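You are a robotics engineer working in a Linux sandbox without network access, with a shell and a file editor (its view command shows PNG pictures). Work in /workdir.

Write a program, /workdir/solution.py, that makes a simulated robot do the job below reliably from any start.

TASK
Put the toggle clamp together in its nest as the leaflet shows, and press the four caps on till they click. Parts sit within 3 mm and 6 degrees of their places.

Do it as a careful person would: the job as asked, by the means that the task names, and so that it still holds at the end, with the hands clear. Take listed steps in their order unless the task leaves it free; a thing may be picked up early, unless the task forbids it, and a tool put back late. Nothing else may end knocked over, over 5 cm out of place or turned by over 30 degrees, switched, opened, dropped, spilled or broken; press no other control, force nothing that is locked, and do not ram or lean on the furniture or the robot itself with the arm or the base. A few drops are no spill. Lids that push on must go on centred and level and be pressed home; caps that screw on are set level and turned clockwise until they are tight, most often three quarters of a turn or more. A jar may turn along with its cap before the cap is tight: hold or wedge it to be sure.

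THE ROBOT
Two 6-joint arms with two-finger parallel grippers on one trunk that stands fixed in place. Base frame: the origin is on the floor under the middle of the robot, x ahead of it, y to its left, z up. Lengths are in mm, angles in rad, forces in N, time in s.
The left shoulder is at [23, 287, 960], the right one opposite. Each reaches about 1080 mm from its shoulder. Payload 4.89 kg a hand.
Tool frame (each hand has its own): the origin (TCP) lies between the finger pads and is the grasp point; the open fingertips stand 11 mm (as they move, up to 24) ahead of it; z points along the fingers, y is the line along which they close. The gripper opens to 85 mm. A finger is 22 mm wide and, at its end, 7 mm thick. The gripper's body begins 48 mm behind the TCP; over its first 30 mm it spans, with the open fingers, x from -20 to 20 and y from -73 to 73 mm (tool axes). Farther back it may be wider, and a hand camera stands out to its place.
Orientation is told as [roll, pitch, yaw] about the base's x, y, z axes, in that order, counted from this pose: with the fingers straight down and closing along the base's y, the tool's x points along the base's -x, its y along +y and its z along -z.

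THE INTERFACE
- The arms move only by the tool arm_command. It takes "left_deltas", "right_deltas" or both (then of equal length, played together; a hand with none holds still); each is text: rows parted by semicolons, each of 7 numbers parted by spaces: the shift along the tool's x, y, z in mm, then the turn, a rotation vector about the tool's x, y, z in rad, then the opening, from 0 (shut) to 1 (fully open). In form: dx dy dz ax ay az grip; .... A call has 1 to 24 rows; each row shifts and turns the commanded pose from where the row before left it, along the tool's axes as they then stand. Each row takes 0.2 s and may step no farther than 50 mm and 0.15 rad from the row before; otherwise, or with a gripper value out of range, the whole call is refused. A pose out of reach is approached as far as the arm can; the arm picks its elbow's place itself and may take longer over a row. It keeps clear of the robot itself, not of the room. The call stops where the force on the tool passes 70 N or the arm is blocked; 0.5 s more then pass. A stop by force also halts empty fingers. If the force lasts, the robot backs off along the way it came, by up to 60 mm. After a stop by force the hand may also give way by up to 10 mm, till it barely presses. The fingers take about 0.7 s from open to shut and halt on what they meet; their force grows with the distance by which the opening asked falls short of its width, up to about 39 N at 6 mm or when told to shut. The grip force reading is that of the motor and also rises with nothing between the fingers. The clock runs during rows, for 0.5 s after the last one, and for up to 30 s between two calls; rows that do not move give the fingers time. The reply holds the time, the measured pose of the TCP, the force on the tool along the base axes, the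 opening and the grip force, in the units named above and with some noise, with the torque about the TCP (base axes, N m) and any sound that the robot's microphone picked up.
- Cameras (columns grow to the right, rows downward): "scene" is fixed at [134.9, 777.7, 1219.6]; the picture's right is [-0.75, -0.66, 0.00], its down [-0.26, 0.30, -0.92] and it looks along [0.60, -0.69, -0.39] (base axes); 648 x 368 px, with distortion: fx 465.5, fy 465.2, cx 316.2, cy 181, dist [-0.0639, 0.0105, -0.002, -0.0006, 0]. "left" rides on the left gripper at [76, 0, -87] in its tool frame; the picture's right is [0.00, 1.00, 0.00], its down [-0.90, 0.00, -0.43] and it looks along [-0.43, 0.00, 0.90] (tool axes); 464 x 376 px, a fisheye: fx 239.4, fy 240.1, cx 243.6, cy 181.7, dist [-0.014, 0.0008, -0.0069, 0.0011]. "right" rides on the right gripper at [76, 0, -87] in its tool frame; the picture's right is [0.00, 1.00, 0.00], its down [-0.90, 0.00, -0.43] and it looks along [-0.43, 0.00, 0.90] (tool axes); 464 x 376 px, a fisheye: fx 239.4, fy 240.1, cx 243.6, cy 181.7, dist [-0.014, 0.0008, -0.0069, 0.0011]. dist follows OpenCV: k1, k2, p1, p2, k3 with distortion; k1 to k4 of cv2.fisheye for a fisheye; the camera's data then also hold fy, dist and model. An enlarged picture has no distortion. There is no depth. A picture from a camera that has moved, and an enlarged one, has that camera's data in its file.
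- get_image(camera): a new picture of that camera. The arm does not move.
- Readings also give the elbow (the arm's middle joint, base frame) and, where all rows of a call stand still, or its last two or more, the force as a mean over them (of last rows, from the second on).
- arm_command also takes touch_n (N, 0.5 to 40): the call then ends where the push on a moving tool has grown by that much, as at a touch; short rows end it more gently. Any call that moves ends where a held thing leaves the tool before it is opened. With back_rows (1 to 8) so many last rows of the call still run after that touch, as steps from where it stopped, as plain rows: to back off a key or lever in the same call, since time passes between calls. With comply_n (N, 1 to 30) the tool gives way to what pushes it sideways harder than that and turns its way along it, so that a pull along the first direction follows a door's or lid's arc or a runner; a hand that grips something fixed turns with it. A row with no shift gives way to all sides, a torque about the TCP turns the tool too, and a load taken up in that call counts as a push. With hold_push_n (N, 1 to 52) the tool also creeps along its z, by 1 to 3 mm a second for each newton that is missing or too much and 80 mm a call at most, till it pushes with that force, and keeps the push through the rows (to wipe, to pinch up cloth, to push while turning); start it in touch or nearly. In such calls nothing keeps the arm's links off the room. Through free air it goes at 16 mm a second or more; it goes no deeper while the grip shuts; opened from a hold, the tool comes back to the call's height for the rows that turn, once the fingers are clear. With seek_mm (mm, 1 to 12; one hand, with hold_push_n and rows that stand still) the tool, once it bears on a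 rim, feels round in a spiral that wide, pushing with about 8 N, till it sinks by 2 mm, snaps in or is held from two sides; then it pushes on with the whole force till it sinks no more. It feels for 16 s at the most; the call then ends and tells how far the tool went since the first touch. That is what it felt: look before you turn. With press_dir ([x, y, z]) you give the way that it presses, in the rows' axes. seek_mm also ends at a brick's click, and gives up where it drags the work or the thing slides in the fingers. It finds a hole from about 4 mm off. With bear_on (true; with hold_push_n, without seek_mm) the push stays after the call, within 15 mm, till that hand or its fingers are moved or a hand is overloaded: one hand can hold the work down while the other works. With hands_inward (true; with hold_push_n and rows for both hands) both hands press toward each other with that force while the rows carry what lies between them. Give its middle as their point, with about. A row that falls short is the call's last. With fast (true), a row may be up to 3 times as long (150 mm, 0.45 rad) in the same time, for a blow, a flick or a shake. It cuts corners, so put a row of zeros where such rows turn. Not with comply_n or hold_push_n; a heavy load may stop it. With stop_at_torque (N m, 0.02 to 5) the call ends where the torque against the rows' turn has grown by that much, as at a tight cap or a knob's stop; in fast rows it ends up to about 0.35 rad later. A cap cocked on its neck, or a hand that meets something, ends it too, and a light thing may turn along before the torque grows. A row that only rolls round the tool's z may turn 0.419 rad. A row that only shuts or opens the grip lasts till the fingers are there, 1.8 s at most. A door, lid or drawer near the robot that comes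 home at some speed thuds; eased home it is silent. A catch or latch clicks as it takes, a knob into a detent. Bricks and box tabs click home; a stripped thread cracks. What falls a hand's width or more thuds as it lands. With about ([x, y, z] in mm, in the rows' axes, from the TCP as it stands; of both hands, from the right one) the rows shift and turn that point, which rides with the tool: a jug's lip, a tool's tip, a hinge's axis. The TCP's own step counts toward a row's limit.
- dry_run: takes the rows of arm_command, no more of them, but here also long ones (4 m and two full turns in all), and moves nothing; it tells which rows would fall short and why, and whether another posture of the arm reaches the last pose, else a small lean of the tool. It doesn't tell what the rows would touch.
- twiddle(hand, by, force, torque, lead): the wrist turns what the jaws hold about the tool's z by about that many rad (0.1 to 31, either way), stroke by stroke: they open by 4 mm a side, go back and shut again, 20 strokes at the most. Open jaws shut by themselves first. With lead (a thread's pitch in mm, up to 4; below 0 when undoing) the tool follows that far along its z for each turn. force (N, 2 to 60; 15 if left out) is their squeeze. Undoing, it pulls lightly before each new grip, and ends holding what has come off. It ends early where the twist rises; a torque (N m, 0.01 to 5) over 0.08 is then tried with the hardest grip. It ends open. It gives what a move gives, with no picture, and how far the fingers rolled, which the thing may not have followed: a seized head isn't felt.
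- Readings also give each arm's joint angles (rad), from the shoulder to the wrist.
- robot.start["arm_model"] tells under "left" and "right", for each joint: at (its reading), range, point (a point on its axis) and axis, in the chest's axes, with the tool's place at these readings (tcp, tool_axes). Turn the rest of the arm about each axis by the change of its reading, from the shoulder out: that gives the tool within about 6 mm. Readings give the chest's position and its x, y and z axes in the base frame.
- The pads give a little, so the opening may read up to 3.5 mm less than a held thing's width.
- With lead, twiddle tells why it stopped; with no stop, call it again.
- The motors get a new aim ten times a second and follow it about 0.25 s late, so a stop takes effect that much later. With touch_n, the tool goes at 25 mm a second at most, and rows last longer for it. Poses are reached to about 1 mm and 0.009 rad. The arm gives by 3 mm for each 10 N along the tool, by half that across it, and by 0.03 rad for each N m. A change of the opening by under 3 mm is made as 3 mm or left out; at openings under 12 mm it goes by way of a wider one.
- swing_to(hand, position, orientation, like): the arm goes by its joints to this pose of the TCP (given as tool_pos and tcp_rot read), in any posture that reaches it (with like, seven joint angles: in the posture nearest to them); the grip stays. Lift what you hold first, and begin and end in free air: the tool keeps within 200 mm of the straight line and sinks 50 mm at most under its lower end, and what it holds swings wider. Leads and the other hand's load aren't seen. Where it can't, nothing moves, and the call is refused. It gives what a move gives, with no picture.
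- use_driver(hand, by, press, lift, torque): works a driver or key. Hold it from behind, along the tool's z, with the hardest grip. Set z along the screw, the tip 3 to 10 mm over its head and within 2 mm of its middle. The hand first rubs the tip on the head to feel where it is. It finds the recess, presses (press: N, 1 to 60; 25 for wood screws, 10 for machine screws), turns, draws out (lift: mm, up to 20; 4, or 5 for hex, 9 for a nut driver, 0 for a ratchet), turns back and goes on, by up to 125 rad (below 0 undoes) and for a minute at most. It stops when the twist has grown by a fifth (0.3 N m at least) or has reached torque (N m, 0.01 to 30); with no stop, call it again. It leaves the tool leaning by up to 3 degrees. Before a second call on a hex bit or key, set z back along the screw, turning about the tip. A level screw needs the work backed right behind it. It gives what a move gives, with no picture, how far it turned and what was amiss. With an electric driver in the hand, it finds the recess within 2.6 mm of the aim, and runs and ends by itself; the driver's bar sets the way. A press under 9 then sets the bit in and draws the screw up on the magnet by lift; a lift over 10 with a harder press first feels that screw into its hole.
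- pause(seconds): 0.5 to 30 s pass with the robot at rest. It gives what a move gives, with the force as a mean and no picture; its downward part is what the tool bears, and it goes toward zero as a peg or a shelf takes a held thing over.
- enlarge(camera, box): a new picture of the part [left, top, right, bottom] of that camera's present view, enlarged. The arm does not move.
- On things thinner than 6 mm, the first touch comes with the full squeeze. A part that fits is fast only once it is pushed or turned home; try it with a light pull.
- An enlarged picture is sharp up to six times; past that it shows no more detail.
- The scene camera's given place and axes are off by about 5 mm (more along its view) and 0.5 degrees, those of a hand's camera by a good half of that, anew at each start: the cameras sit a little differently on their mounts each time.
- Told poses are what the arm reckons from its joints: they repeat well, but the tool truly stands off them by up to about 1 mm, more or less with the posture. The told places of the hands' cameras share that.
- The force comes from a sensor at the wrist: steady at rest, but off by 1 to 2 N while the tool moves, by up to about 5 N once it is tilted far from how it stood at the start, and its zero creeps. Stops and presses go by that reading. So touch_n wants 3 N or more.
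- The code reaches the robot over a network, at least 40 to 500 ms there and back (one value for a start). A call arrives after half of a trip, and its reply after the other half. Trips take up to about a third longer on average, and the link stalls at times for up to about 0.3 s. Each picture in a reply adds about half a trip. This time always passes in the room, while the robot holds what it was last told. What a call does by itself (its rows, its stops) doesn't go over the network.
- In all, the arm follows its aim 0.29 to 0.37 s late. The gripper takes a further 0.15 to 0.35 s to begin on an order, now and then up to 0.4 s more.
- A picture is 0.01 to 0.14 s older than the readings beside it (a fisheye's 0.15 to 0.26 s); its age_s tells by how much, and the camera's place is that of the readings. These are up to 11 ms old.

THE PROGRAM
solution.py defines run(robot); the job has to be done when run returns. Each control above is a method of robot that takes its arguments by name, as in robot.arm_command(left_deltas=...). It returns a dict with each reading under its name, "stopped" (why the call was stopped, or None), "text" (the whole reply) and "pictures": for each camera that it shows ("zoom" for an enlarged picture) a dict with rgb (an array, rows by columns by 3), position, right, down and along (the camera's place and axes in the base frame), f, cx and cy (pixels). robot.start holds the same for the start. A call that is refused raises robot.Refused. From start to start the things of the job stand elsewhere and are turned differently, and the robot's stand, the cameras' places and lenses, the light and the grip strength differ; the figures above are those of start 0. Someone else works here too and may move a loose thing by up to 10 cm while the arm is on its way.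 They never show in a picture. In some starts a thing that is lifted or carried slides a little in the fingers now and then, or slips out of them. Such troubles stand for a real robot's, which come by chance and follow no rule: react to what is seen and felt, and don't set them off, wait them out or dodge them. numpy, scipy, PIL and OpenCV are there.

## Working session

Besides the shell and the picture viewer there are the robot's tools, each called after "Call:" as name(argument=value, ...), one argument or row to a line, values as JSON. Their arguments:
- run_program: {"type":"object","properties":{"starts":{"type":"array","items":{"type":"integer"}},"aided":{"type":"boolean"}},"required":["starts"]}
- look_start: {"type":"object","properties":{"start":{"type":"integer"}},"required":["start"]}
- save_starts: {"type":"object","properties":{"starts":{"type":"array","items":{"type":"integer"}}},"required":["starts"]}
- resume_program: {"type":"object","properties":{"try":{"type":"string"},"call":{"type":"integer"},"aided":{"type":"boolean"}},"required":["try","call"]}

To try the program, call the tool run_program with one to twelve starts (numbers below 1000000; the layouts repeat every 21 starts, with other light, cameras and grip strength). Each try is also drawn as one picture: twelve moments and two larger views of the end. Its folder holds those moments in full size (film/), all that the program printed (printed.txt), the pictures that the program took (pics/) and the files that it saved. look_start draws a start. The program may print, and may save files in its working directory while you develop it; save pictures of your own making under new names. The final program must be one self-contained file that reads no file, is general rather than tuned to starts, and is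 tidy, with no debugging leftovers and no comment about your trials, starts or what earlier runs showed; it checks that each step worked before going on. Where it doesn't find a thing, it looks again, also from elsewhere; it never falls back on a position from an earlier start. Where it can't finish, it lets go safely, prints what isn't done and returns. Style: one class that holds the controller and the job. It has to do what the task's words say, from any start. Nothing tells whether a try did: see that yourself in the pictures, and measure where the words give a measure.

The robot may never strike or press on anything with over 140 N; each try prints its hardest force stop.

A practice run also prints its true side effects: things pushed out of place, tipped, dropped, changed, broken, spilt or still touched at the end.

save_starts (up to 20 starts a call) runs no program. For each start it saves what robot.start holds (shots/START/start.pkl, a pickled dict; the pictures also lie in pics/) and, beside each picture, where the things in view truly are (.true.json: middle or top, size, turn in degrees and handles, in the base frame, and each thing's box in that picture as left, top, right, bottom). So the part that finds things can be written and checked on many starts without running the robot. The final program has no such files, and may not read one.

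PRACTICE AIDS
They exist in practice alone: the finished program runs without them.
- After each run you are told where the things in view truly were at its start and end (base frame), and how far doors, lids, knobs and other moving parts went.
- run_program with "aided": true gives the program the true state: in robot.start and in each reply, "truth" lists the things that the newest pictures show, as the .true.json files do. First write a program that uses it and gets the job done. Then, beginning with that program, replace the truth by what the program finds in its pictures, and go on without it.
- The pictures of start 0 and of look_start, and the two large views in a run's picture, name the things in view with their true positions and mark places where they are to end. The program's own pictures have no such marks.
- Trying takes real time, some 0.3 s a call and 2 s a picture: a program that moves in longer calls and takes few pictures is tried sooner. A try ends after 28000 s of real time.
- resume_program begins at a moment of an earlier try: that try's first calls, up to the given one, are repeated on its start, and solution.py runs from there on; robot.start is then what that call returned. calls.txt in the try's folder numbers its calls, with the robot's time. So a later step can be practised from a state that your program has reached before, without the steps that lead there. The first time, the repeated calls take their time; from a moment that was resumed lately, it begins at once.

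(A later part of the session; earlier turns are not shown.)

```bash
cd /workdir && cat src/20_vision.py src/40_looking.py
```

```text
def on_level(view, pixels, z):
    """The points at the height z that an enlarged picture shows at pixels."""
    pixels = np.asarray(pixels, float)
    rays = np.c_[(pixels - (view.cx, view.cy)) / (view.fx, view.fy), np.ones(len(pixels))] @ view.camera[:3, :3].T
    return view.camera[:3, 3] + rays * (z - view.camera[2, 3]) / np.minimum(rays[:, 2:], -0.05)


def plan_view(view, centre, half, step):
    """The picture as laid on the level of centre (rows along y, columns along x), and where it shows that level."""
    x, y = np.meshgrid(*(np.arange(-round(h / step), round(h / step) + 1) * step for h in np.broadcast_to(half, 2)))
    points = np.stack([x, y, 0 * x], -1) + centre
    pixels_per_step = step * view.fx / length(centre - view.camera[:3, 3])
    image = cv2.GaussianBlur(view.smooth, (0, 0), 0.4 * pixels_per_step) if pixels_per_step > 1.5 else view.smooth
    return sample(image, project(view, points)), visible(view, points.reshape(-1, 3)).reshape(x.shape)


def tints(view, colours):
    """How much redder, bluer and brighter colours are than the bench top in the same camera."""
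    red, green, blue = np.moveaxis(np.log(colours + 4) - view.bench_colour, -1, 0)
    return red - green, blue - green, (red + green + blue) / 3


def likeness(view, colours, material):
    """How much colours look like a material, from 0 to 1. Metal may glare and lose its colour."""
    warm, cool, bright = tints(view, colours)
    grey = ramp(cool - warm, 0.04, 0.14) * ramp(cool - warm, 0.64, 0.52)
    return {
        "bench": lambda: ramp(np.hypot(warm, cool), 0.16, 0.08) * ramp(np.abs(bright), 0.45, 0.3),
        "blue": lambda: ramp(cool - warm, 0.45, 0.62) * ramp(cool, 0.15, 0.3),
        "wood": lambda: ramp(cool, -0.04, -0.11) * ramp(cool, -0.45, -0.35) * ramp(np.abs(warm), 0.2, 0.12),
        "brass": lambda: np.maximum(ramp(cool, -0.26, -0.38) * ramp(warm, 0.22, 0.12),
                                    ramp(warm, -0.05, -0.12) * ramp(cool, 0.1, -0.02) * ramp(bright, -0.3, 0)),
        "bronze": lambda: np.maximum(ramp(warm, 0.04, 0.14) * ramp(warm, 0.7, 0.55), 0.6 * ramp(bright, 0.3, 0.5)),
        "red": lambda: ramp(warm, 0.25, 0.5),
        "dark": lambda: np.maximum(grey * ramp(bright, 0.2, 0), ramp(bright, -0.45, -0.75) * ramp(warm, 0.1, 0.03)),
        "steel": lambda: grey * ramp(bright, -0.2, 0.15) * ramp(cool, -0.03, 0.04),
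    }[material]()


def woodiness(view, points):
    """How many more of the points a view shows as wood than as bench top."""
    pixels = project(view, points)
    colours = sample(view.smooth, pixels[None])[0]
    return (likeness(view, colours, "wood") - likeness(view, colours, "bench"))[in_picture(view, pixels)].sum()


def silhouette(view, points, shrink):
    """The pixels that points of a skin cover in a picture shrunk to about a pixel a millimetre."""
    height, width = np.round(np.multiply(view.rgb.shape[:2], shrink)).astype(int)
    columns, rows = np.round((project(view, points) + 0.5) * shrink - 0.5).astype(int).T
    inside = (columns >= 0) & (columns < width) & (rows >= 0) & (rows < height)
    mask = np.zeros((height, width), np.uint8)
    mask[rows[inside], columns[inside]] = 1
    return cv2.morphologyEx(mask, cv2.MORPH_CLOSE, disc(2))


def standing_out(features, surface):
    """Where a surface's pixels differ in colour from what lies around them, shadows and stains aside."""
    if surface.sum() < 50:
        return np.zeros_like(surface)
    around = typical = np.median(features[surface], 0)
    for limit in (0.17, 0.11, 0.085):
        off = features - around
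        odd = length(off[..., :2], axis=2) * (1 + np.abs(off[..., 2])) + 0.25 * np.maximum(off[..., 2] - 0.15, 0) > limit
        plain = np.float32(surface & ~odd)[..., None]
        sums = cv2.blur(np.dstack([features * plain, plain]), (45, 45)) + 0.02 * np.r_[typical, 1]
        around = sums[..., :3] / sums[..., 3:]
    return odd & surface


def edge_matches(view, points, ways, reach):
    """For points on a shape's edges: the picture's best edge within reach (px), its normal and its strength."""
    pixels = project(view, points)
    along = unit(project(view, points + 0.1 * ways) - pixels)
    normal = along[:, ::-1] * (-1, 1)
    steps = np.arange(-np.ceil(reach) - 1.5, np.ceil(reach) + 1.6, 0.5)
    across = pixels[:, None] + steps[:, None] * normal[:, None]
    profile = np.mean([sample(view.smooth, across + k * along[:, None]) for k in (-1.5, 0, 1.5)], 0)
    slope, steps = length(profile[:, 4:] - profile[:, :-4], axis=2), steps[2:-2]
    peaks = (slope[:, 1:-1] >= slope[:, :-2]) & (slope[:, 1:-1] >= slope[:, 2:])
    merit = peaks * np.sqrt(slope[:, 1:-1]) * np.exp(-0.8 * (steps[1:-1] / reach) ** 2)
    best, rows = merit.argmax(1) + 1, np.arange(len(points))
    before, peak, after = (slope[rows, best + k] for k in (-1, 0, 1))
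    offset = steps[best] + 0.25 * np.clip((before - after) / np.minimum(before - 2 * peak + after, -1e-6), -2, 2)
    contrast = peak / (profile[rows, best + 2].mean(1) + 20)
    return pixels + offset[:, None] * normal, normal, ramp(contrast, 0.03, 0.14) * peaks.any(1)


def unhidden(view, points, things):
    """Which of the points a view shows, with these things in the way."""
    seen = visible(view, points)
    for thing in things:
        if seen.any():
            seen[seen] = ~hidden_by(thing.form, thing.frame, points[seen], view.camera[:3, 3])
    return seen


def seen_outline(view, thing, others=()):
    points, ways = outline_from(thing.form, carry(inverse(thing.frame), view.camera[:3, 3]))
    points, ways = carry(thing.frame, points), ways @ thing.frame[:3, :3].T
    seen = unhidden(view, points, [thing, *others])
    seen &= np.abs((unit(points - view.camera[:3, 3]) * ways).sum(1)) < 0.97
    return points[seen], ways[seen]


def middle_of(thing):
    return carry(thing.frame, thing.form.middle)


def pixels_per_mm(view, point):
    return view.fx / length(point - view.camera[:3, 3])


def fit(thing, views, spread, reaches, others=(), axes=np.eye(3), camera_spread=None):
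    """Move a thing till its edges lie on those in the views, looking for them within the reaches (mm) in turn.

    spread tells how far it may be off along and about the axes. With camera_spread the views' common camera is
    moved as well.
    """
    spread = np.r_[spread, np.full(6, 1e-6) if camera_spread is None else camera_spread]
    start, centre, cameras = thing.frame, middle_of(thing), [view.camera for view in views]
    change = np.zeros(12)
    for reach in reaches:
        rows, misses, weights = [], [], []
        for view in views:
            points, ways = seen_outline(view, thing, others)
            if len(points) < 5:
                continue
            scale = pixels_per_mm(view, centre)
            reach_px = max(1.5, reach * scale)
            found, normal, strength = edge_matches(view, points, ways, reach_px)
            pixels = project(view, points)
            pull = np.stack([((project(view, points + 0.1 * e) - pixels) * normal).sum(1) for e in np.eye(3)], 1) * 10
            eye, lens = view.camera[:3, 3], view.camera[:3, :3]
            rows.append(np.c_[pull @ axes, np.cross(points - centre, pull) @ axes,
                              -pull @ lens, -np.cross(points - eye, pull) @ lens] / (0.45 * reach_px))
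            misses.append(((found - pixels) * normal).sum(1) / (0.45 * reach_px))
            weights.append(strength)
        if not rows:
            break
        rows, misses, weights, step = np.vstack(rows) * spread, np.hstack(misses), np.hstack(weights), np.zeros(12)
        for _ in range(5):
            weighted = rows.T * 0.3 * weights / (1 + (misses - rows @ step) ** 2) ** 1.5
            step = np.linalg.solve(weighted @ rows + np.eye(12), weighted @ misses - change / spread)
        change += step * spread
        thing.frame = pose(centre + axes @ change[:3], turn(*axes @ change[3:6])) @ pose(-centre) @ start
        if camera_spread is not None:
            for view, camera in zip(views, cameras):
                view.camera = camera @ pose(change[6:9], turn(*change[9:]))


def agreement(view, thing, others=()):
    """How well a view bears out a thing: the shares of its edges and of its colours that are found."""
    points, ways = seen_outline(view, thing, others)
    if len(points) < 10:
        return 0.0, 0.0
    reach = max(1.5, 0.7 * pixels_per_mm(view, middle_of(thing)))
    found, _, strength = edge_matches(view, points, ways, reach)
    edges = np.mean(strength * (length(found - project(view, points), axis=1) <= reach))
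    colours = []
    for solid in thing.form.solids:
        points = carry(thing.frame, solid.skin[::len(thing.form.skin) // 400 | 1])
        points = points[unhidden(view, points, [thing, *others])]
        if len(points):
            colours.append(likeness(view, sample(view.smooth, project(view, points)[None])[0], solid.colour))
    return edges, np.hstack(colours).mean() if colours else 0.0


def search(view, form, postures, centre, reach, step):
    """Slide a shape, in each of its postures, over a view around centre; return (merit, pose), the best first."""
    eye, size = view.camera[:3, 3], int(1.25 * form.radius / step) + 5
    image, seen = plan_view(view, centre, np.round(np.divide(reach, step) + size) * step, step)
    dx, dy = (cv2.Sobel(image, cv2.CV_32F, *order) / (4 * (image.mean(2, keepdims=True) + 20)) for order in ((1, 0), (0, 1)))
    edge_maps = []
    for angle in circle(8)[:4]:
        across, along = (length(dx * np.cos(a) + dy * np.sin(a), axis=2) for a in (angle + np.pi / 2, angle))
        edge_maps.append(cv2.GaussianBlur(np.float32(ramp(across - along, 0.03, 0.25) * seen), (0, 0), 0.8))
    materials = {solid.colour for solid in form.solids}
    colour_maps = {m: np.float32(np.where(seen, likeness(view, image, m), 0.3)) for m in materials}
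    skins = [(solid.colour, thinned(solid.skin, 0.7 * step)) for solid in form.solids]

    def cells(points):
        level = eye + (points - eye) * (centre[2] - eye[2]) / (points[:, 2:] - eye[2])
        return (level - centre)[:, :2] / step + size

    def stamp(spots):
        columns, rows = np.clip(np.round(spots).astype(int), 0, 2 * size).T
        return np.bincount(rows * (2 * size + 1) + columns, minlength=(2 * size + 1) ** 2).reshape(2 * size + 1, -1)

    def slide(picture, template):
        return cv2.matchTemplate(picture, np.float32(template), cv2.TM_CCORR)

    results = []
    for posture in postures:
        frame = shifted(posture, (centre - carry(posture, form.middle)) * (1, 1, 0))
        points, ways = outline_from(form, carry(inverse(frame), eye))
        points, ways = carry(frame, points), ways @ frame[:3, :3].T
        shown = ~hidden_by(form, frame, points, eye)
        spots = cells(points[shown])
        heading = cells(points[shown] + ways[shown]) - spots
        bins = np.round(np.arctan2(heading[:, 1], heading[:, 0]) / (np.pi / 4)).astype(int) % 4
        merit = sum(slide(edge_maps[k], stamp(spots[bins == k])) for k in range(4)) / len(spots)
        areas = {m: sum(stamp(cells(carry(frame, skin))) for colour, skin in skins if colour == m) > 0 for m in materials}
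        whole = np.any(list(areas.values()), 0)
        halo = cv2.dilate(np.uint8(whole), np.ones((7, 7), np.uint8)) > cv2.dilate(np.uint8(whole), np.ones((3, 3), np.uint8))
        for m, area in areas.items():
            merit += slide(colour_maps[m], area / whole.sum() - 0.5 * halo / halo.sum() * area.sum() / whole.sum())
        best = np.unravel_index(merit.argmax(), merit.shape)
        results.append((merit[best], shifted(frame, np.r_[(best - (np.array(merit.shape) - 1) / 2)[::-1] * step, 0])))
    return sorted(results, key=lambda result: -result[0])


def fit_camera(nest, views):
    """Fit the nest to views of one hand camera along with that camera's seat, which is returned as a correction."""
    marks = at_height(np.array([*SOCKETS.values(), (97, 66), (49, 5)]), 20)
    cameras, sightings, yaws = [view.camera for view in views], [], np.arange(-0.06, 0.07, 0.02)
    for view in views:
        nest.frame = search(view, nest.form, [pose(rotation=turn(z=a)) for a in yaws], nest.form.middle * (1, 1, 0), 30, 1)[0][1]
        fit(nest, [view], (2, 2, 5, 0.004, 0.004, 0.02), (2.5, 2, 1.5, 1, 0.7))
        sightings.append(project(view, carry(nest.frame, marks)))
        yaws = angles(nest.frame[:3, :3])[2:]

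    def misses(x):
        nest.frame = pose(x[:3], turn(z=x[3] / 400))
        for view, camera in zip(views, cameras):
            view.camera = camera @ pose(x[4:7], turn(*x[7:] / 400))
        return np.r_[np.ravel([project(view, carry(nest.frame, marks)) for view in views]) - np.ravel(sightings), 0.2 * x[4:]]
    misses(least_squares(misses, np.zeros(10), loss="soft_l1").x)
    fit(nest, views, (3, 3, 3, 1e-4, 1e-4, 0.02), (1.2, 1, 0.7, 0.5, 0.5), camera_spread=(2, 2, 3, 0.005, 0.005, 0.005))
    return inverse(cameras[0]) @ views[0].camera


# ---------------------------------------------------------------- arms

def turns(angle, axis):
    return Rotation.from_rotvec(np.outer(angle, np.eye(3)[axis])).as_matrix()


def joints_for(hand, tools):
    """Azimuth, shoulder, elbow, pitch, bank and roll for poses in the base frame, and which are in easy reach."""
    wrist = tools[:, :3, 3] - WRIST_TO_TCP * tools[:, :3, 2] - ARM_BASE[hand]
    radius = np.sqrt(np.maximum(wrist[:, 0] ** 2 + wrist[:, 1] ** 2 - WRIST_OFFSET[hand] ** 2, 1))
    azimuth = np.arctan2(wrist[:, 1], wrist[:, 0]) - np.arctan2(WRIST_OFFSET[hand], radius)
    rest = turns(-azimuth, 2) @ tools[:, :3, :3] @ FINGERS_DOWN
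    pitch, bank = np.arctan2(-rest[:, 0, 2], rest[:, 2, 2]), np.arcsin(np.clip(-rest[:, 1, 2], -1, 1))
    roll = np.arctan2(rest[:, 1, 0], rest[:, 1, 1])
    out, up = radius - WRIST_LINK * np.cos(pitch), wrist[:, 2] - WRIST_LINK * np.sin(pitch)
    elbow = np.arccos(np.clip((out ** 2 + up ** 2 - UPPER_ARM ** 2 - FOREARM ** 2) / (2 * UPPER_ARM * FOREARM), -1, 1))
    shoulder = np.arctan2(out, up) - np.arctan2(FOREARM * np.sin(elbow), UPPER_ARM + FOREARM * np.cos(elbow))
    easy = (elbow > 0.28) & (elbow < 2.5) & (shoulder > -0.5) & (np.abs(roll) < 2.97) & (np.abs(bank) < 1.15)
    return np.c_[azimuth, shoulder, elbow, pitch, bank, roll], easy & (pitch > -0.8)


def arm_at(hand, joints):
    """The tool's poses and the centres of balls that enclose the arm, in the base frame."""
    azimuth, shoulder, elbow, pitch, bank, roll = joints.T
    heading = turns(azimuth, 2)
    out, side = heading[:, :, 0], heading[:, :, 1] * WRIST_OFFSET[hand]

    def link(size, from_vertical):
        return size * (np.sin(from_vertical)[:, None] * out + np.cos(from_vertical)[:, None] * UP)
    knee = ARM_BASE[hand] + link(UPPER_ARM, shoulder)
    knuckle = knee + link(FOREARM, shoulder + elbow)
    wrist = knuckle + side + link(WRIST_LINK, np.pi / 2 - pitch)
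    tools = np.tile(np.eye(4), (len(joints), 1, 1))
    tools[:, :3, :3] = heading @ turns(-pitch, 1) @ turns(bank, 0) @ turns(roll, 2) @ FINGERS_DOWN
    tools[:, :3, 3] = wrist + WRIST_TO_TCP * tools[:, :3, 2]
    return tools, np.stack([knee, (knee + knuckle) / 2, knuckle, knuckle + side, wrist, wrist + 60 * tools[:, :3, 2]], 1)

    # ------------------------------------------------------------ looking

    def view_of(self, picture, camera):
        view = SimpleNamespace(
            name=camera, told=camera_pose(picture), rgb=picture["rgb"], model=picture.get("model"), dist=picture.get("dist"),
            fx=picture["f"], fy=picture.get("fy", picture["f"]), cx=picture["cx"], cy=picture["cy"],
            smooth=cv2.GaussianBlur(np.float32(picture["rgb"]), (0, 0), 0.7), bench_colour=self.bench_colour[camera],
            gap=self.opening(camera) if camera in HANDS else None)
        self.locate(view)
        return view

    def locate(self, view):
        """Set a view's camera and gripper in the nest's frame."""
        view.camera = self.base[view.name] @ view.told @ self.correction[view.name]
        view.tool = self.base[view.name] @ view.told @ inverse(self.mount[view.name]) if view.name in HANDS else None

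    def balance(self, view):
        """Learn the colour of the bench top from a view, if it shows enough of it."""
        low, high = self.bench + [[20], [-20]]
        points = at_height(np.mgrid[low[0]:high[0]:6, low[1]:high[1]:6].reshape(2, -1).T, -PLATE)
        points = points[visible(view, points)]
        if len(points) > 30:
            colours = np.log(sample(view.smooth, project(view, points)[None])[0] + 4)
            off = colours - self.bench_colour[view.name]
            alike = (np.ptp(off, axis=1) < 0.2) & (np.abs(off.mean(1)) < 0.45)
            if alike.mean() > 0.25:
                view.bench_colour = self.bench_colour[view.name] = np.median(colours[alike], 0)

    def wide_view(self, camera):
        view = self.view_of(self.robot.get_image(camera=camera)["pictures"][camera], camera)
        if self.bench is not None:
            self.balance(view)
        return view

    def look(self, hand, target, radius):
        """An enlarged picture of what lies within radius of a point."""
        whole = self.view_of(self.robot.start["pictures"][hand], hand)
        whole.camera = self.tool(hand) @ self.mount[hand] @ self.correction[hand]
        centre, half = project(whole, target), whole.fx * np.arctan(radius / length(target - whole.camera[:3, 3]))
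        size = np.array(whole.rgb.shape[1::-1])
        corners = np.r_[np.clip(centre - half, 0, size - 20), np.clip(centre + half, 20, size)]
        view = self.view_of(self.robot.enlarge(camera=hand, box=[int(c) for c in corners])["pictures"]["zoom"], hand)
        self.balance(view)
        return view

    def viewpoint(self, hand, target, distance, sight=-UP, heading=None, aside=(0.0, 0.15, 0.35)):
        """The cost and the pose of the best place from which to see a point along a line of sight.

        heading is the wanted turn of the tool about the vertical; aside are the angles from the tool's axis,
        toward the fingers, at which the camera may see the point.
        """
        leans = [turn(*lean * np.array([np.cos(a), np.sin(a)])) for lean in np.arange(0.15, 1, 0.15) for a in circle(12)]
        spins = circle(16)
        rotations = (np.array([np.eye(3), *leans])[:, None] @ turns(spins, 2) @ FINGERS_DOWN).reshape(-1, 3, 3)
        sights = np.vstack([rotations @ (-np.sin(a), 0, np.cos(a)) for a in aside])
        tools = np.tile(np.eye(4), (len(sights), 1, 1))
        tools[:, :3, :3] = np.tile(rotations, (len(aside), 1, 1))
        tools[:, :3, 3] = target - distance * sights - tools[:, :3, :3] @ self.mount[hand][:3, 3]
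        joints, easy = self.joints(hand, tools)
        costs = np.arccos(np.clip(sights @ sight, -1, 1))
        if heading is None:
            costs += 0.1 * np.abs(joints - self.joints(hand, self.tool(hand)[None])[0])[:, 3:].sum(1)
        else:
            costs += 1 - np.cos(np.resize(spins, len(costs)) - heading)
        order = np.flatnonzero(easy)[np.argsort(costs[easy])]
        for batch in np.array_split(order, len(order) // 150 + 1) if len(order) else ():
            room, lowest = self.arm_clearance(hand, joints[batch])
            free = batch[(room > 15) & (lowest > CRUISE)]
            if len(free):
                return costs[free[0]], tools[free[0]]
        return np.inf, None

    def go_and_look(self, hand, target, radius, distance, **wishes):
        for farther in (0, 40, 100):
            tool = self.viewpoint(hand, target, distance + farther, **wishes)[1]
            if tool is not None:
                self.travel(hand, tool)
                return self.look(hand, target, radius)
        raise RuntimeError(f"the {hand} hand cannot look at {np.round(target)}")

    # ------------------------------------------------------------ the workplace

    def find_nest(self, views):
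        """Find the blue plate, and make its frame the one in which all poses are told."""
        for view in views:
            self.base[view.name] = np.eye(4)
            self.locate(view)
        centre = np.array([700.0, 0.0, NOMINAL_BENCH_HEIGHT + PLATE])
        postures = [pose(centre, turn(z=yaw)) for yaw in np.radians(np.arange(-170, -5, 6))]
        found = [self.thing("nest", frame) for view in views
                 for _, frame in search(view, self.nest.form, postures, centre, (500, 900), 5)[:1]]
        for nest in found:
            fit(nest, views, (20, 20, 0.1, 1e-4, 1e-4, 0.1), (12, 8, 5))
        merits = [np.mean([agreement(view, nest)[1] for view in views]) for nest in found]
        if max(merits) < 0.2:
            return False
        self.base = {camera: inverse(found[np.argmax(merits)].frame) for camera in self.base}
        for view in views:
            self.locate(view)
        return True

    def find_bench(self, views):
        """Find the edges of the bench to which the nest is bolted."""
        bench = self.thing("bench", np.eye(4))
        fit(bench, views, (15, 15, 0.1, 1e-4, 1e-4, 0.005), (30, 15, 8))
        self.bench = np.array([bench.form.points.min(0), bench.form.points.max(0)])[:, :2] + bench.frame[:2, 3]
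        for view in views:
            self.balance(view)
        return max(agreement(view, bench)[1] for view in views) > 0.2

    def find_leaflet(self, views):
        """Find the leaflet, which leans back on its stand, by its pale rim."""
        rim, ways = trace(box(-220, 220, 0, 305), 25)
        pairs = np.stack([at_height(rim + side * ways[:, ::-1] * (-1, 1), 0) for side in (7, -7)])
        places = at_height(np.mgrid[-300:301:10, 110:381:7].reshape(2, -1).T, -PLATE)
        best = (0.3, None)
        for yaw in np.radians(np.arange(-32, 33, 4)):
            rotation = turn(z=yaw) @ turn(x=LEAFLET_SLOPE)
            merit = 0
            for view in views:
                within, without = (sample(view.smooth[..., 2], project(view, side @ rotation.T + places[:, None]))
                                   for side in pairs)
                merit += ramp(np.log((within + 4) / (without + 4)), 0.05, 0.35).mean(1) / len(views)
            best = max(best, (merit.max(), pose(places[merit.argmax()], rotation)), key=lambda result: result[0])
        if best[1] is not None:
            self.leaflet = self.thing("leaflet", best[1])
            fit(self.leaflet, views, (10, 10, 1, 0.02, 0.02, 0.05), (10, 6, 4))
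        return best[1] is not None

    def find_workplace(self):
        views = [self.view_of(picture, camera) for camera, picture in self.robot.start["pictures"].items()]
        for _ in range(3):
            if self.find_nest(views) and self.find_bench(views) and self.find_leaflet(views):
                return
            for hand in HANDS:
                tool = self.tool(hand)
                self.slide(hand, pose(tool[:3, 3] + 40 * UP, tool[:3, :3] @ turn(y=0.2)))
            views = [self.wide_view(camera) for camera in self.base]
        raise RuntimeError("the nest, the bench or the leaflet is not to be seen")

    def calibrate(self, hand):
        """Look at the nest from several sides to learn where it stands and how the hand's camera sits."""
        target = np.array([35.0, 35.0, 15.0])
        if self.viewpoint(hand, target, 230)[0] > 0.7:
            return
        sides = ((0, 0, 1.6), (0, 0.7, 1.6), (0.6, 0, 0.2), (-0.4, 0, 0.2), (-0.6, 0, 2.9), (0.4, 0, 2.9))
        for distance in (200, 240):
            views = [self.go_and_look(hand, target, 85, distance, sight=unit(np.array([x, y, -1])), heading=heading)
                     for x, y, heading in sides]
            nest = self.thing("nest", np.eye(4))
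            correction = fit_camera(nest, views)
            if sorted(agreement(view, nest)[0] for view in views)[1] > 0.65:
                self.base[hand], self.correction[hand] = inverse(nest.frame) @ self.base[hand], correction
                self.hands.append(hand)
                return

    def tiles(self):
        """Points of the bench from which pictures cover all that the hands can reach."""
        low, high = self.bench
        columns = np.linspace(low[0] + 200, high[0] - 175, 5)
        return [np.array([x, y, -PLATE]) for k, x in enumerate(columns) for y in (low[1] + 135, low[1] + 360)[::(-1) ** k]]

    def best_hand(self, target, distance, **wishes):
        """The hand that can best look at a point."""
        return min(self.hands, key=lambda hand: self.viewpoint(hand, target, distance, **wishes)[0]
                   + length(carry(inverse(self.base[hand]), target) - ARM_BASE[hand]) / 2000)
```

```bash
cd /workdir && cat src/50_finding.py src/60_planning.py; cat dev/harness.py dev/full.py dev/ex2.py dev/build.sh dev/lg dev/show.py dev/lib.py
```

```text
    # ------------------------------------------------------------ finding the parts

    def cells(self, points):
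        """Where points lie in a map of heights."""
        spots = np.clip(points[..., :2] - self.bench[0] + 20.5, 0, (1259, 759)).astype(int)
        return spots[..., 0], spots[..., 1]

    def heights(self, things):
        """A map of the bench with these things on it, a cell a millimetre."""
        result = np.full((1260, 760), -PLATE, np.float32)
        for thing in things:
            points = carry(thing.frame, thing.form.skin)
            np.maximum.at(result, self.cells(points), np.float32(points[:, 2]))
        return result

    def fixtures(self):
        return [self.nest] + [thing for thing in self.things if thing.name in FIXTURES]

    def neighbours(self, thing):
        """The other things that may hide some of a thing."""
        return [other for other in [self.nest, *self.things] if other is not thing and
                length(middle_of(other) - middle_of(thing)) < other.form.radius + thing.form.radius]

    def blobs(self, view, wood=False):
        """The patches of a view that no known thing explains, the largest first; with wood, the wooden ones."""
        centre = on_level(view, [np.divide(view.rgb.shape[1::-1], 2)], 0)[0]
        shrink = min(1.0, 1.1 / pixels_per_mm(view, centre))
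        small = cv2.resize(view.smooth, None, fx=shrink, fy=shrink, interpolation=cv2.INTER_AREA)
        pixels = (np.indices(small.shape[:2]).reshape(2, -1).T[:, ::-1] + 0.5) / shrink - 0.5
        places = on_level(view, pixels, -PLATE)
        free = (places[:, :2] > self.bench[0] + 8).all(1) & (places[:, :2] < self.bench[1] - 15).all(1)
        free = (free & ~behind_gripper(view, places, 2.5)).reshape(small.shape[:2])
        surfaces = []
        for thing in [self.leaflet, self.nest, *self.things]:
            if not in_picture(view, project(view, carry(thing.frame, thing.form.sparse))).any():
                continue
            for plain in (True, False):
                skins = [solid.skin for solid in thing.form.solids if plain == (solid.colour in ("wood", "blue"))]
                if skins:
                    cover = silhouette(view, carry(thing.frame, np.vstack(skins)), shrink)
                    cv2.fillPoly(cover, cv2.findContours(cover, cv2.RETR_EXTERNAL, cv2.CHAIN_APPROX_SIMPLE)[0], 1)
                    inner = cv2.erode(cover, disc(2)) > (not plain)
                    free &= inner | (cv2.dilate(cover, disc(6 if thing is self.leaflet else 2.5)) == 0)
                    surfaces.append(inner)
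        surfaces.append(~np.any([~free, *surfaces], 0))
        if wood:
            odd = free & surfaces[-1] & (likeness(view, small, "wood") > 0.5)
        else:
            odd = np.any([standing_out(np.dstack(tints(view, small)), free & surface) for surface in surfaces], 0)
        odd = cv2.morphologyEx(cv2.morphologyEx(np.uint8(odd), cv2.MORPH_CLOSE, disc(1)), cv2.MORPH_OPEN, disc(1.5))
        count, labels = cv2.connectedComponents(odd)
        found = []
        for mask in (labels == label for label in range(1, count)):
            spots = on_level(view, pixels[mask.ravel()], 0)
            area = mask.sum() / (shrink * pixels_per_mm(view, spots.mean(0))) ** 2
            if area > (2500 if wood else 40):
                found.append(SimpleNamespace(view=view, mask=mask, shrink=shrink, area=area, centre=spots.mean(0),
                                             extent=np.ptp(spots[:, :2], axis=0) / 2, colours=small[mask],
                                             cut=mask[[0, -1]].any() or mask[:, [0, -1]].any()))
        return sorted(found, key=lambda blob: -blob.area)

    def postures(self, name, level):
        """The ways in which a part may rest on a level."""
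        form, result = self.shapes[name], []
        for tilt in TILTS.get(name, (0,)):
            rotation = turn(x=np.radians(tilt))
            count = 1 if name in SMALL and tilt in (0, 180) else 24 if name in SMALL else 48
            rise = level - (form.skin @ rotation[2]).min()
            result += [pose(rise * UP, turn(z=yaw) @ rotation) for yaw in circle(count)]
        return result

    def lay_down(self, thing, ground, eye):
        """Move a thing along the line of sight till it rests on the ground."""
        for _ in range(2):
            points, sight = carry(thing.frame, thing.form.sparse), eye - middle_of(thing)
            lowest = carry(thing.frame, thing.form.skin)[:, 2].min()
            rise = max(np.max(ground[self.cells(points)] - points[:, 2]) - 0.5, ground[self.cells(points)].min() - lowest)
            thing.frame = shifted(thing.frame, rise * sight / sight[2])

    def refine(self, thing, views, reaches):
        """Fit a resting thing to the views that show it, and note how well they bear it out."""
        corners = carry(thing.frame, thing.form.sparse[::len(thing.form.sparse) // 40 | 1])
        shares = np.array([visible(view, corners).mean() for view in views])
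        views = [view for view, share in zip(views, shares) if share > 0.25 * shares.max()]
        shares, others = shares[shares > 0.25 * shares.max()], self.neighbours(thing)
        height, tilt = (0.3, 0.002) if thing.name in (*SMALL, *FIXTURES) else (6, 0.12) if thing.name == "lower cheek" else (1.5, 0.03)
        fit(thing, views, (4, 4, height, tilt, tilt, 0.2), reaches, others)
        marks = [agreement(view, thing, others) for view in views]
        thing.edges, thing.colours = np.average(marks, 0, shares) if views else (0.0, 0.0)

    def identify(self, blob, names, views):
        """The thing that best explains a blob, if any does."""
        view, found = blob.view, []
        eye = view.camera[:3, 3]
        ground = cv2.erode(self.heights(self.fixtures()), disc(2))
        for name in names:
            form, level = self.shapes[name], -PLATE if name in FIXTURES else min(ground[self.cells(blob.centre)], 0)
            centre = eye + (blob.centre - eye) * (eye[2] - level - min(form.radius, 6)) / eye[2]
            step = np.clip(form.radius / 25, 0.7, 4)
            reach = np.minimum(blob.extent, 60) + (0.7 * form.radius if blob.cut or name not in SMALL else 6)
            frames = []
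            for _, frame in search(view, form, self.postures(name, level), centre, reach, step):
                alike = [other for other in frames if abs(other[2, 2] - frame[2, 2]) < 0.5]
                if len(alike) < 3 - (name in SMALL) and all(pose_gap(form, frame, other) > 0.4 * form.radius for other in alike):
                    frames.append(frame)
            if name in FIXTURES:
                frames += [frame @ pose(rotation=turn(z=np.pi)) for frame in frames]
            for frame in frames:
                thing = self.thing(name, frame)
                if name not in FIXTURES:
                    self.lay_down(thing, ground, eye)
                self.refine(thing, views, np.array([2.5, 2, 1.4, 1, 0.7]) * step)
                cover = silhouette(view, carry(thing.frame, form.skin), blob.shrink) > 0
                thing.overlap = (cover & blob.mask).sum() / (cover | blob.mask).sum()
                thing.merit = thing.edges + 0.6 * thing.colours + 0.6 * thing.overlap - 0.15 * (thing.frame[2, 2] < -0.5)
                found.append(thing)
        found = [thing for thing in found if thing.edges > 0.55 and thing.overlap > 0.25 and thing.merit > 1.25]
        best = max(found, key=lambda thing: thing.merit, default=None)
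        if best is not None and best.name == "rest":
            best.frame = max((best.frame @ pose((x, 0, 0)) for x in range(-90, 91, 3)),
                             key=lambda frame: sum(woodiness(view, carry(frame, best.form.sparse[::5])) for view in views))
            self.refine(best, views, (5, 3, 2))
        return best

    def suspects(self, blob):
        """The names of the parts that a blob's size and colours allow."""
        area = {material: blob.area * likeness(blob.view, blob.colours, material).mean()
                for material in ("steel", "red", "brass", "bronze", "dark")}
        small = blob.area < 1200
        allowed = {"pin": small and area["brass"] > 15, "bush": small and area["bronze"] + area["dark"] > 15,
                   "cap": small and area["dark"] > 30, "link": area["brass"] + area["steel"] * small > 120,
                   "handle": area["red"] > 200, "spindle": area["steel"] > 200, "arm": area["steel"] > 500,
                   "lower cheek": area["steel"] > 900, "upper cheek": area["steel"] > 900}
        return [name for name in allowed if allowed[name]]

    def take_stock(self, views):
        """Add to the known things all that the views show; return the blobs that stay unexplained."""
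        for wood in (True, False):
            pending, riddles = {id(view): self.blobs(view, wood) for view in views}, []
            while any(pending.values()):
                blob = max((blobs[0] for blobs in pending.values() if blobs), key=lambda blob: blob.area / (1 + 3 * blob.cut))
                thing = self.identify(blob, FIXTURES if wood else self.suspects(blob), views)
                if thing is None or not self.admit(thing):
                    riddles.append(pending[id(blob.view)].pop(0))
                    continue
                for view in views:
                    if visible(view, carry(thing.frame, thing.form.sparse)).any():
                        pending[id(view)] = [new for new in self.blobs(view, wood) if not any(
                            old.view is view and (old.mask & new.mask).sum() > 0.8 * old.mask.sum() for old in riddles)]
        return riddles

    def admit(self, thing):
        """Take a thing into the stock, unless a known one fills its place."""
        if any(other.name == thing.name and length(middle_of(other) - middle_of(thing)) < 8 for other in self.things):
            return False
        self.things.append(thing)
        return True

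    def forget(self, thing):
        self.things = [other for other in self.things if other is not thing]

    def review(self, views):
        """Bring the stock up to date with what the views show."""
        doubted = []
        for thing in [thing for thing in self.things if not thing.fitted]:
            points = carry(thing.frame, thinned(thing.form.sparse, 5))
            if max(visible(view, points).mean() for view in views) > (0.3 if thing.name in FIXTURES else 0.85):
                self.refine(thing, views, (3, 2, 1.4, 1, 0.7))
                if thing.name not in FIXTURES and (thing.edges < 0.8 or thing.colours < 0.3 or "cheek" in thing.name):
                    doubted.append(thing)
        for thing in doubted:
            self.forget(thing)
        self.take_stock(views)
        for thing in doubted:
            taken = any(length(middle_of(other) - middle_of(thing)) < 0.8 * thing.form.radius for other in self.loose())
            if thing.edges > 0.55 and thing.colours > 0.3 and not taken:
                self.things.append(thing)
            elif not taken:
                self.lost.append(middle_of(thing))

    def overlook(self, point, sight=-UP):
        wishes = {"aside": (0.14,), "sight": sight}
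        return self.go_and_look(self.best_hand(point, 380, **wishes), point, 150, 380, **wishes)

    def survey(self, sight=-UP):
        """Look over the whole bench."""
        views = [self.overlook(tile, sight) for tile in self.tiles()]
        self.find_bench(views)
        fit(self.leaflet, views, (10, 10, 1, 0.02, 0.02, 0.05), (14, 8, 4, 2))
        self.review(views)

    def inspect(self, part, hand):
        """Look closely at a part and around it; a cheek also from its tip's side, where its flange shows."""
        sights = [-UP] + [unit(-UP - 0.7 * part.frame[:3, 1])] * ("cheek" in part.name)
        radius = part.form.radius
        views = [self.go_and_look(hand, middle_of(part), radius + 28, 170 + radius, sight=sight) for sight in sights]
        self.review(views)
        return views

    def look_for(self, name):
        """Find a part that is not in the stock: among its like, where one went missing, then all over the bench."""
        def found():
            return any(thing.name == name for thing in self.loose())
        for cheek in [thing for thing in self.loose() if "cheek" in thing.name and "cheek" in name]:
            if not found():
                self.inspect(cheek, self.best_hand(middle_of(cheek), 240))
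        while self.lost and not found():
            self.review([self.overlook(self.lost.pop())])
        for x, y in ((0, 0), (0.3, 0.4), (-0.4, 0.2)):
            if not found():
                self.survey(unit(np.array([x, y, -1])))
        if not found():
            raise RuntimeError(f"no {name} is to be seen")

    # ------------------------------------------------------------ planning

    def obstacles(self, *ignored):
        """Maps of the heights of all things but the ignored ones, each with the things made wider by some more."""
        heights = self.heights([thing for thing in [self.nest, *self.things] if all(thing is not i for i in ignored)])
        return [cv2.dilate(heights, disc(radius)) for radius in (1, 2.2, 5)]

    def crowding(self, tools, skin, maps):
        """The cost of how near a skin comes to the obstacles at these poses."""
        points = carry_all(np.float32(tools), np.float32(skin))
        cells = self.cells(points)
        tight, near, far = ((points[..., 2] - heights[cells]).min(1) for heights in maps)
        return np.where(tight < 0.4, np.inf, 0.4 * ramp(tight, 2, 0.4) + 0.8 * (near < 0.4) + 0.3 * (far < 0.4))

    def strain(self, hand, tools, width, maps, thorough):
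        """The cost of bringing the gripper down to these poses: of its fingertips alone, or thoroughly."""
        costs = np.full(len(tools), np.inf)
        tilt = np.arccos(np.clip(-tools[:, 2, 2], -1, 1))
        good = np.flatnonzero((tilt < 1.2) & (np.abs(tools[:, 2, 1]) < 0.45))
        if len(good):
            (low, easy), (high, easy_above) = (self.joints(hand, at) for at in (tools[good], self.above(tools[good], width)))
            easy &= easy_above & (np.abs(low - high)[:, 5] < 1)
            good, low, high = good[easy], low[easy], high[easy]
        if len(good):
            skin = np.vstack([gripper_skin(gap) for gap in (width, width + 2 * PLAY)])
            if not thorough:
                skin = skin[(skin[:, 2] > fingertip(width) - 1.5) & (np.abs(skin[:, 1]) < width / 2 + PLAY + 7.1)]
            costs[good] = (self.crowding(tools[good], skin, maps) + 0.6 * tilt[good] + 0.4 * ramp(low[:, 2], 0.55, 0.28)
                           + 0.08 * np.abs(low[:, 5]))
            if thorough:
                room = np.minimum(*(self.arm_clearance(hand, joints)[0] for joints in (low, high)))
                costs[good] += np.where(room < 4, np.inf, ramp(room, 25, 4))
        return costs

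    def above(self, tools, width):
        """The poses straight above these at which the gripper may travel."""
        corners = np.vstack([box_skin(corners, 200) for corners in gripper_boxes(width)])
< truncated lines 253-261 >
...      falls = np.array([0, 3, 6] if part.name in ("bush", "cap") else [0])
        moves, frames = [], (twins(part.name, part.frame), np.vstack([shifted(goals, fall * UP) for fall in falls]))
        goal_costs = np.add.outer(0.25 * falls, np.broadcast_to(goal_costs, len(goals)))
        for hand, holds in product(self.hands, self.holds[part.name] + ([] if final else self.rough_holds[part.name])):
            tools = [end[:, None] @ holds.tools for end in frames]
            costs = [self.strain(hand, end.reshape(-1, 4, 4), holds.width, maps, False).reshape(end.shape[:2]) for end in tools]
            unsure, extra = [np.ones(cost.shape, bool) for cost in costs], (0, np.reshape(goal_costs, (-1, 1)))
            while True:
                totals = holds.costs + sum((cost + more).min(0) for cost, more in zip(costs, extra))
                best = np.argsort(totals)[:60]
                best = best[totals[best] < min([move.cost for move in moves], default=np.inf)]
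                ends = [(cost + more)[:, best].argmin(0) for cost, more in zip(costs, extra)]
                if not len(best):
                    break
                if not any(unsure[k][ends[k][0], best[0]] for k in (0, 1)):
                    fall, goal = divmod(ends[1][0], len(goals))
                    moves.append(SimpleNamespace(
                        part=part, hand=hand, cost=totals[best[0]], width=holds.width, hold=holds.tools[best[0]],
                        source=frames[0][ends[0][0]], goal=goals[goal], fall=falls[fall], final=final))
                    break
                for k in (0, 1):
                    new = tuple(index[unsure[k][ends[k], best]] for index in (ends[k], best))
                    costs[k][new], unsure[k][new] = self.strain(hand, tools[k][new], holds.width, maps, True), False
        return moves[-1] if moves else None

    def free_places(self, part):
        """Poses at which a part can rest on the open bench in front of the nest, and their costs."""
        room = cv2.distanceTransform(np.uint8(self.obstacles(part)[0] <= -PLATE), cv2.DIST_L2, 3)
        spots = at_height(np.mgrid[-300:301:15, self.bench[0, 1] + 45:-50:12].reshape(2, -1).T, 0)
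        afar = sum(ramp(length(carry(inverse(self.base[hand]), spots)[:, :2] - ARM_BASE[hand][:2], axis=1), 780, 1000)
                   for hand in self.hands)
        frames, costs, seat = [], [], next(seat for name, seat in STEPS if name == part.name)
        for posture in self.postures(part.name, -PLATE)[::1 if part.name in SMALL else 2]:
            points = carry(posture, thinned(part.form.sparse, 6))
            points = points - points.mean(0) * (1, 1, 0) + spots[:, None]
            clear = np.minimum(room[self.cells(points)], points[..., 1] - self.bench[0, 1] - 15).min(1)
            spot = np.argmin(afar + 2 * ramp(clear, 45, 15) + 100 * (clear < 15))
            frame = shifted(posture, points[spot, 0] - carry(posture, thinned(part.form.sparse, 6)[0]))
            askew = Rotation.from_matrix(twins(part.name, frame)[:, :3, :3] @ seat[:3, :3].T).magnitude().min()
            if clear[spot] >= 15:
                frames += list(twins(part.name, frame))
                costs += [afar[spot] + (3 if part.name in SMALL else 0.5) * askew] * (len(frames) - len(costs))
        return np.array(frames), costs

    def aside(self, part, *ignored):
        """The best way to put a part down where both hands can take it, turned as nearly as may be like its seat."""
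        return self.best_move(part, *self.free_places(part), self.obstacles(part, *ignored), False)

    def plan(self, part, seat, choosy=True):
        """The next move that brings a part to its seat or nearer to it; without a seat, out of the way."""
        direct = None if seat is None else self.best_move(part, twins(part.name, seat), 0, self.obstacles(part), True)
        if direct is not None and (direct.cost < 3 or not choosy):
            return direct
        moves = [move for move in (direct, self.aside(part)) if move is not None]
        if moves:
            return min(moves, key=lambda move: move.cost - 1.2 * move.final)
        for other in sorted(self.loose(), key=lambda other: length(middle_of(other) - middle_of(part)))[1:4]:
            if self.aside(part, other) is not None:
                return self.aside(other)
        return None

    def loose(self):
        return [thing for thing in self.things if thing.name not in FIXTURES and not thing.fitted]


# ================================================================ development harness
import pickle, time, traceback
np.set_printoptions(precision=2, suppress=True, linewidth=200)
_count = [0]
_t0 = time.process_time()
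def log(*a):
    with open('log.txt', 'a') as f: print('[%d %.0f]' % (_count[0], time.process_time() - _t0), *a, file=f)
class Counting:
    def __init__(s, robot): s._r = robot; s.start = robot.start; s.Refused = robot.Refused
    def __getattr__(s, name):
        f = getattr(s._r, name)
        def g(**kw):
            _count[0] += 1
            r = f(**kw)
            extra = [l for l in r['text'].split('\n') if l.strip() and not l.startswith(('left_', 'right_', 'chest', 't:', 'left joints', 'right joints'))] if name == 'arm_command' else []
            if r.get('stopped') or extra:
                log('   REPLY', {k: v for k, v in kw.items() if 'deltas' not in k and k != 'press_dir'}, '|', ' / '.join(extra)[:400])
            return r
        return g
def dump(name, obj):
    with open(name + '.pkl', 'wb') as f: pickle.dump(obj, f)
def slim(view):
    return {k: v for k, v in vars(view).items() if k != 'smooth'}
def state(c, full=False):
    return dict(base=c.base, correction=c.correction, bench=c.bench, lost=list(c.lost), start_pictures=c.robot.start['pictures'] if full else None, hands=list(c.hands), bench_colour=dict(c.bench_colour), gap=dict(c.gap), mount=c.mount,
                leaflet=None if c.leaflet is None else c.leaflet.frame, readings={k: v for k, v in c.readings.items() if k not in ('pictures', 'arm_model')},
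                things=[{k: v for k, v in vars(t).items() if k != 'form'} for t in c.things],
                held=None if c.held is None else {k: v for k, v in vars(c.held).items() if k != 'form'})
_look = ClampAssembler.look
def _logged_look(self, *a, **k):
    view = _look(self, *a, **k)
    dump('v%04d' % _count[0], dict(view=slim(view), state=state(self)))
    return view
ClampAssembler.look = _logged_look
_bring = ClampAssembler.bring
def _logged_bring(self, wanted, name, seat):
    if seat is not None:
        dump('s%04d' % _count[0], state(self, True)); log('STEP', name, seat[:3, 3])
    return _bring(self, wanted, name, seat)
ClampAssembler.bring = _logged_bring
def revive(robot, path, count):
    st = pickle.load(open(path, 'rb'))
    r = Counting(robot); r.start = dict(robot.start, pictures=st['start_pictures'])
    c = ClampAssembler(r); _count[0] = count
    for k in ('base', 'correction', 'bench', 'hands', 'bench_colour', 'gap', 'mount', 'lost'): setattr(c, k, st[k])
    c.readings = {**st['readings'], **{k: v for k, v in robot.start.items() if k.startswith(('left_', 'right_'))}}
    c.leaflet = c.thing('leaflet', st['leaflet'])
    c.things = [SimpleNamespace(form=c.shapes[t['name']], **t) for t in st['things']]
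    return c
def run(robot):
    c = ClampAssembler(Counting(robot))
    try:
        c.prepare()
        log('stock', [(t.name, *middle_of(t).round().astype(int).tolist()) for t in c.things])
        c.assemble()
    except Exception:
        log(traceback.format_exc()); print(traceback.format_exc()[-300:])
    dump('final', state(c, True))
def run(robot):
    c = ClampAssembler(Counting(robot))
    c.find_workplace()
    for hand in HANDS:
        c.calibrate(hand)
        if hand not in c.hands: continue
        log(hand, 'nest', inverse(c.base[hand])[:3, 3], 'corr', c.correction[hand][:3, 3], 1000 * angles(c.correction[hand][:3, :3]))
        for gap, spot, lev, yaw in ((25, (-20 if hand == 'left' else 85, -28), 0, np.pi / 2), (14, (-20 if hand == 'left' else 85, -28), 0, -0.1), (25, (-30 if hand == 'left' else 85, -62), -8, np.pi / 2)):
            c.gap[hand] = gap
            g = pose((*spot, lev + fingertip(gap)), turn(z=yaw) @ FINGERS_DOWN)
            c.travel(hand, shifted(g, 80 * UP))
            if c.slide(hand, shifted(g, 4 * UP), 5, touch_n=4): log('blocked'); c.slide(hand, shifted(g, 80 * UP)); continue
            errs = []
            if lev == 0:
                for k in range(7):
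                    e = inverse(shifted(g, 4 * UP)) @ c.tool(hand); errs.append(np.r_[e[:3, 3], 1000 * angles(e[:3, :3])].round(1))
                    if k in (0, 3):
                        c.readings = c.robot.pause(seconds=2); e = inverse(shifted(g, 4 * UP)) @ c.tool(hand); errs.append(('pause', np.r_[e[:3, 3], 1000 * angles(e[:3, :3])].round(1)))
                    c.send(hand, [shifted(g, 4 * UP)])
                log('settle', *errs)
            f0 = c.readings[f'{hand}_wrist_force'][2]
            st = c.slide(hand, shifted(g, -5 * UP), 0.5, touch_n=3)
            a = ((c.tool(hand) - g)[2, 3].round(2), round(c.readings[f'{hand}_wrist_force'][2] - f0, 1))
            c.send(hand, [shifted(c.tool(hand), -2 * UP)] * 3)
            log('touch', hand, gap, lev, c.opening(hand), bool(st), a, ((c.tool(hand) - g)[2, 3].round(2), round(c.readings[f'{hand}_wrist_force'][2] - f0, 1)))
            c.slide(hand, shifted(g, 80 * UP))
            if gap == 25 and lev == 0: c.look(hand, carry(c.tool(hand), (0, 0, 10)), 40)
        c.gap[hand] = 85
    dump('final', state(c, True))
#!/bin/bash
# usage: dev/build.sh [harness]  -> solution.py (final form without an argument)
cd /workdir
if [ -n "$1" ]; then cat src/*.py dev/harness.py dev/$1.py > solution.py; else cat src/*.py > solution.py; fi
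python -m py_compile solution.py && wc -l solution.py
#!/bin/bash
# compact log: dev/lg RUN [from to]
sed -E 's/(left|right) joints allow a turn[^]]*\]( \/ )?//; s/  */ /g; s/\[ /[/g; s/^\[([0-9]+) [0-9]+\]/\1/; s/the force on the tool changed by as much as was asked/TOUCH/g; s/ \]/]/g' /workdir/runs/$1/log.txt | grep -vE "REPLY \{[^}]*\} \| *$" | awk -v a=${2:-0} -v b=${3:-99999} '($1+0>=a && $1+0<=b) || $1 !~ /^[0-9]+$/' | cut -c1-${W:-260}
exec(open('/workdir/dev/lib.py').read())
# show.py RUN:call ... : pictures with the known things and the gripper's pads drawn on
ims=[]; S=float(sys.argv[1]); cols=int(sys.argv[2])
for a in sys.argv[3:]:
    r,n=a.split(':'); v,st=load_view(f'/workdir/runs/{r}/v{int(n):04d}.pkl'); c=restore(st)
    th=[t for t in c.things+([c.held] if c.held else []) if visible(v,carry(t.frame,t.form.sparse)).any()]
    im=overlay(v,th,S)
    for b in gripper_boxes(v.gap)[[0,4]]:
        for u in project(v,carry(v.tool,np.array([(x,y,b[1,2]) for x in np.linspace(-11,11,12) for y in b[:,1]]+[(11,y,z) for y in b[:,1] for z in np.linspace(*b[:,2],19)]))):
            cv2.circle(im,tuple(np.int32((u+.5)*S*16-8)),12,(255,0,0),-1,cv2.LINE_AA,4)
    ims.append(im)
grid(ims,cols,'/tmp/m.png')
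import pickle,glob,time,json,sys
from PIL import Image
exec(compile(''.join(open(f).read() for f in sorted(glob.glob('/workdir/src/*.py'))),'src','exec'))
np.set_printoptions(precision=2,suppress=True,linewidth=200)
def overlay(view,things,S=1,cols=None):
    im=cv2.resize(view.rgb,None,fx=S,fy=S,interpolation=cv2.INTER_CUBIC)
    for t in things:
        p,_=seen_outline(view,t)
        for u in project(view,p): cv2.circle(im,tuple(np.int32((u+.5)*S*16-8)),8,(0,255,0),-1,cv2.LINE_AA,4)
    return im
def grid(ims,cols,out,scale=1):
    if scale!=1: ims=[cv2.resize(i,None,fx=scale,fy=scale,interpolation=cv2.INTER_AREA) for i in ims]
    h=max(i.shape[0] for i in ims);w=max(i.shape[1] for i in ims);rows=(len(ims)+cols-1)//cols
    M=np.zeros((rows*h,cols*w,3),np.uint8)
    for k,i in enumerate(ims): M[k//cols*h:k//cols*h+i.shape[0],k%cols*w:k%cols*w+i.shape[1]]=i
    Image.fromarray(M).save(out)
def yaw_of(T): return np.degrees(np.arctan2(T[1,0],T[0,0]))
class LazyHolds(dict):
    def __init__(s,table): s.table=table
    def __missing__(s,n):
        s[n]=[holds_for(n,_SH[n],g) for g in s.table.get(n,())]
        return s[n]
_HO=LazyHolds(GRIPS),LazyHolds(ROUGH_GRIPS)
def restore(st, start=None):
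    c=ClampAssembler.__new__(ClampAssembler)
    global _SH
    if '_SH' not in globals(): _SH=build_shapes()
    c.holds,c.rough_holds=_HO; c.shapes=_SH; c.robot=SimpleNamespace(start=start)
    for k in ('base','correction','bench','hands','bench_colour','gap','mount','readings'): setattr(c,k,st[k])
    c.hull=np.vstack([box_skin(corners, 40) for corners in gripper_boxes(FULL_GAP)])
    c.nest=c.thing('nest',np.eye(4)); c.leaflet=c.thing('leaflet',st['leaflet'])
    def th(t): return SimpleNamespace(form=c.shapes[t['name']],**t)
    c.things=[th(t) for t in st['things']]; c.held=st['held'] and th(st['held'])
    return c
def load_view(f):
    d=pickle.load(open(f,'rb')); v=SimpleNamespace(**d['view']); v.smooth=cv2.GaussianBlur(np.float32(v.rgb),(0,0),0.7)
    return v,d['state']
def load_run(r):
    vs=[load_view(f)[0] for f in sorted(glob.glob(f'/workdir/runs/{r}/v*.pkl'))]
    c=restore(pickle.load(open(f'/workdir/runs/{r}/final.pkl','rb')))
    for v in vs: c.locate(v)
    return c,vs
NAMES={'pivot pin':'pin','push cap':'cap','bronze bush':'bush','clamp arm':'arm','clamp handle':'handle','clamp spindle':'spindle','toggle link':'link','lower base cheek':'lower cheek','upper base cheek':'upper cheek'}
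def truth(s,c):
    seen={}
    for cam in ('scene','left','right'):
        for t in json.load(open(f'/workdir/shots/{s}/pics/000_{cam}.true.json'))['things']:
            if t['name'] in NAMES: seen[(t['name'],tuple(t['centre']))]=SimpleNamespace(name=NAMES[t['name']],centre=carry(c.base['right'],t['centre']),tilt=t['tilt'],yaw=t['yaw'])
    return list(seen.values())
def load_things(c,r):
    c.things=[SimpleNamespace(form=c.shapes[t['name']],**{'set_aside':False,**t}) for t in pickle.load(open(f'/workdir/runs/{r}/things.pkl','rb'))]
def ortho_local(view,frame,z,x0,x1,y0,y1,ppm,step=10):
    x,y=np.meshgrid(np.arange(x0,x1,1/ppm),np.arange(y1,y0,-1/ppm))
    im=cv2.remap(view.rgb,*np.moveaxis(np.float32(project(view,carry(frame,np.stack([x,y,0*x+z],-1)))),-1,0),cv2.INTER_CUBIC)
    o=im.copy()
    for v in range(-300,301,step):
        X=int(round((v-x0)*ppm));Y=int(round((y1-v)*ppm))
        cv2.line(o,(X,0),(X,2000),(0,255,255),1);cv2.line(o,(0,Y),(2000,Y),(0,255,255),1)
    im=cv2.addWeighted(im,.7,o,.3,0)
    for v in range(-300,301,2*step):
        cv2.putText(im,str(v),(int((v-x0)*ppm)+1,10),0,.35,(0,0,255),1);cv2.putText(im,str(v),(1,int((y1-v)*ppm)-1),0,.35,(0,0,255),1)
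    return im
def old_views(c,run,names,hand):
    out=[]
    for n in names:
        p=list(pickle.load(open(f'/workdir/runs/{run}/{n}.pkl','rb'))['pictures'].values())[0]
        v=c.view_of(p,hand); v.gap=85; c.balance(v); out.append(v)
    return out
```

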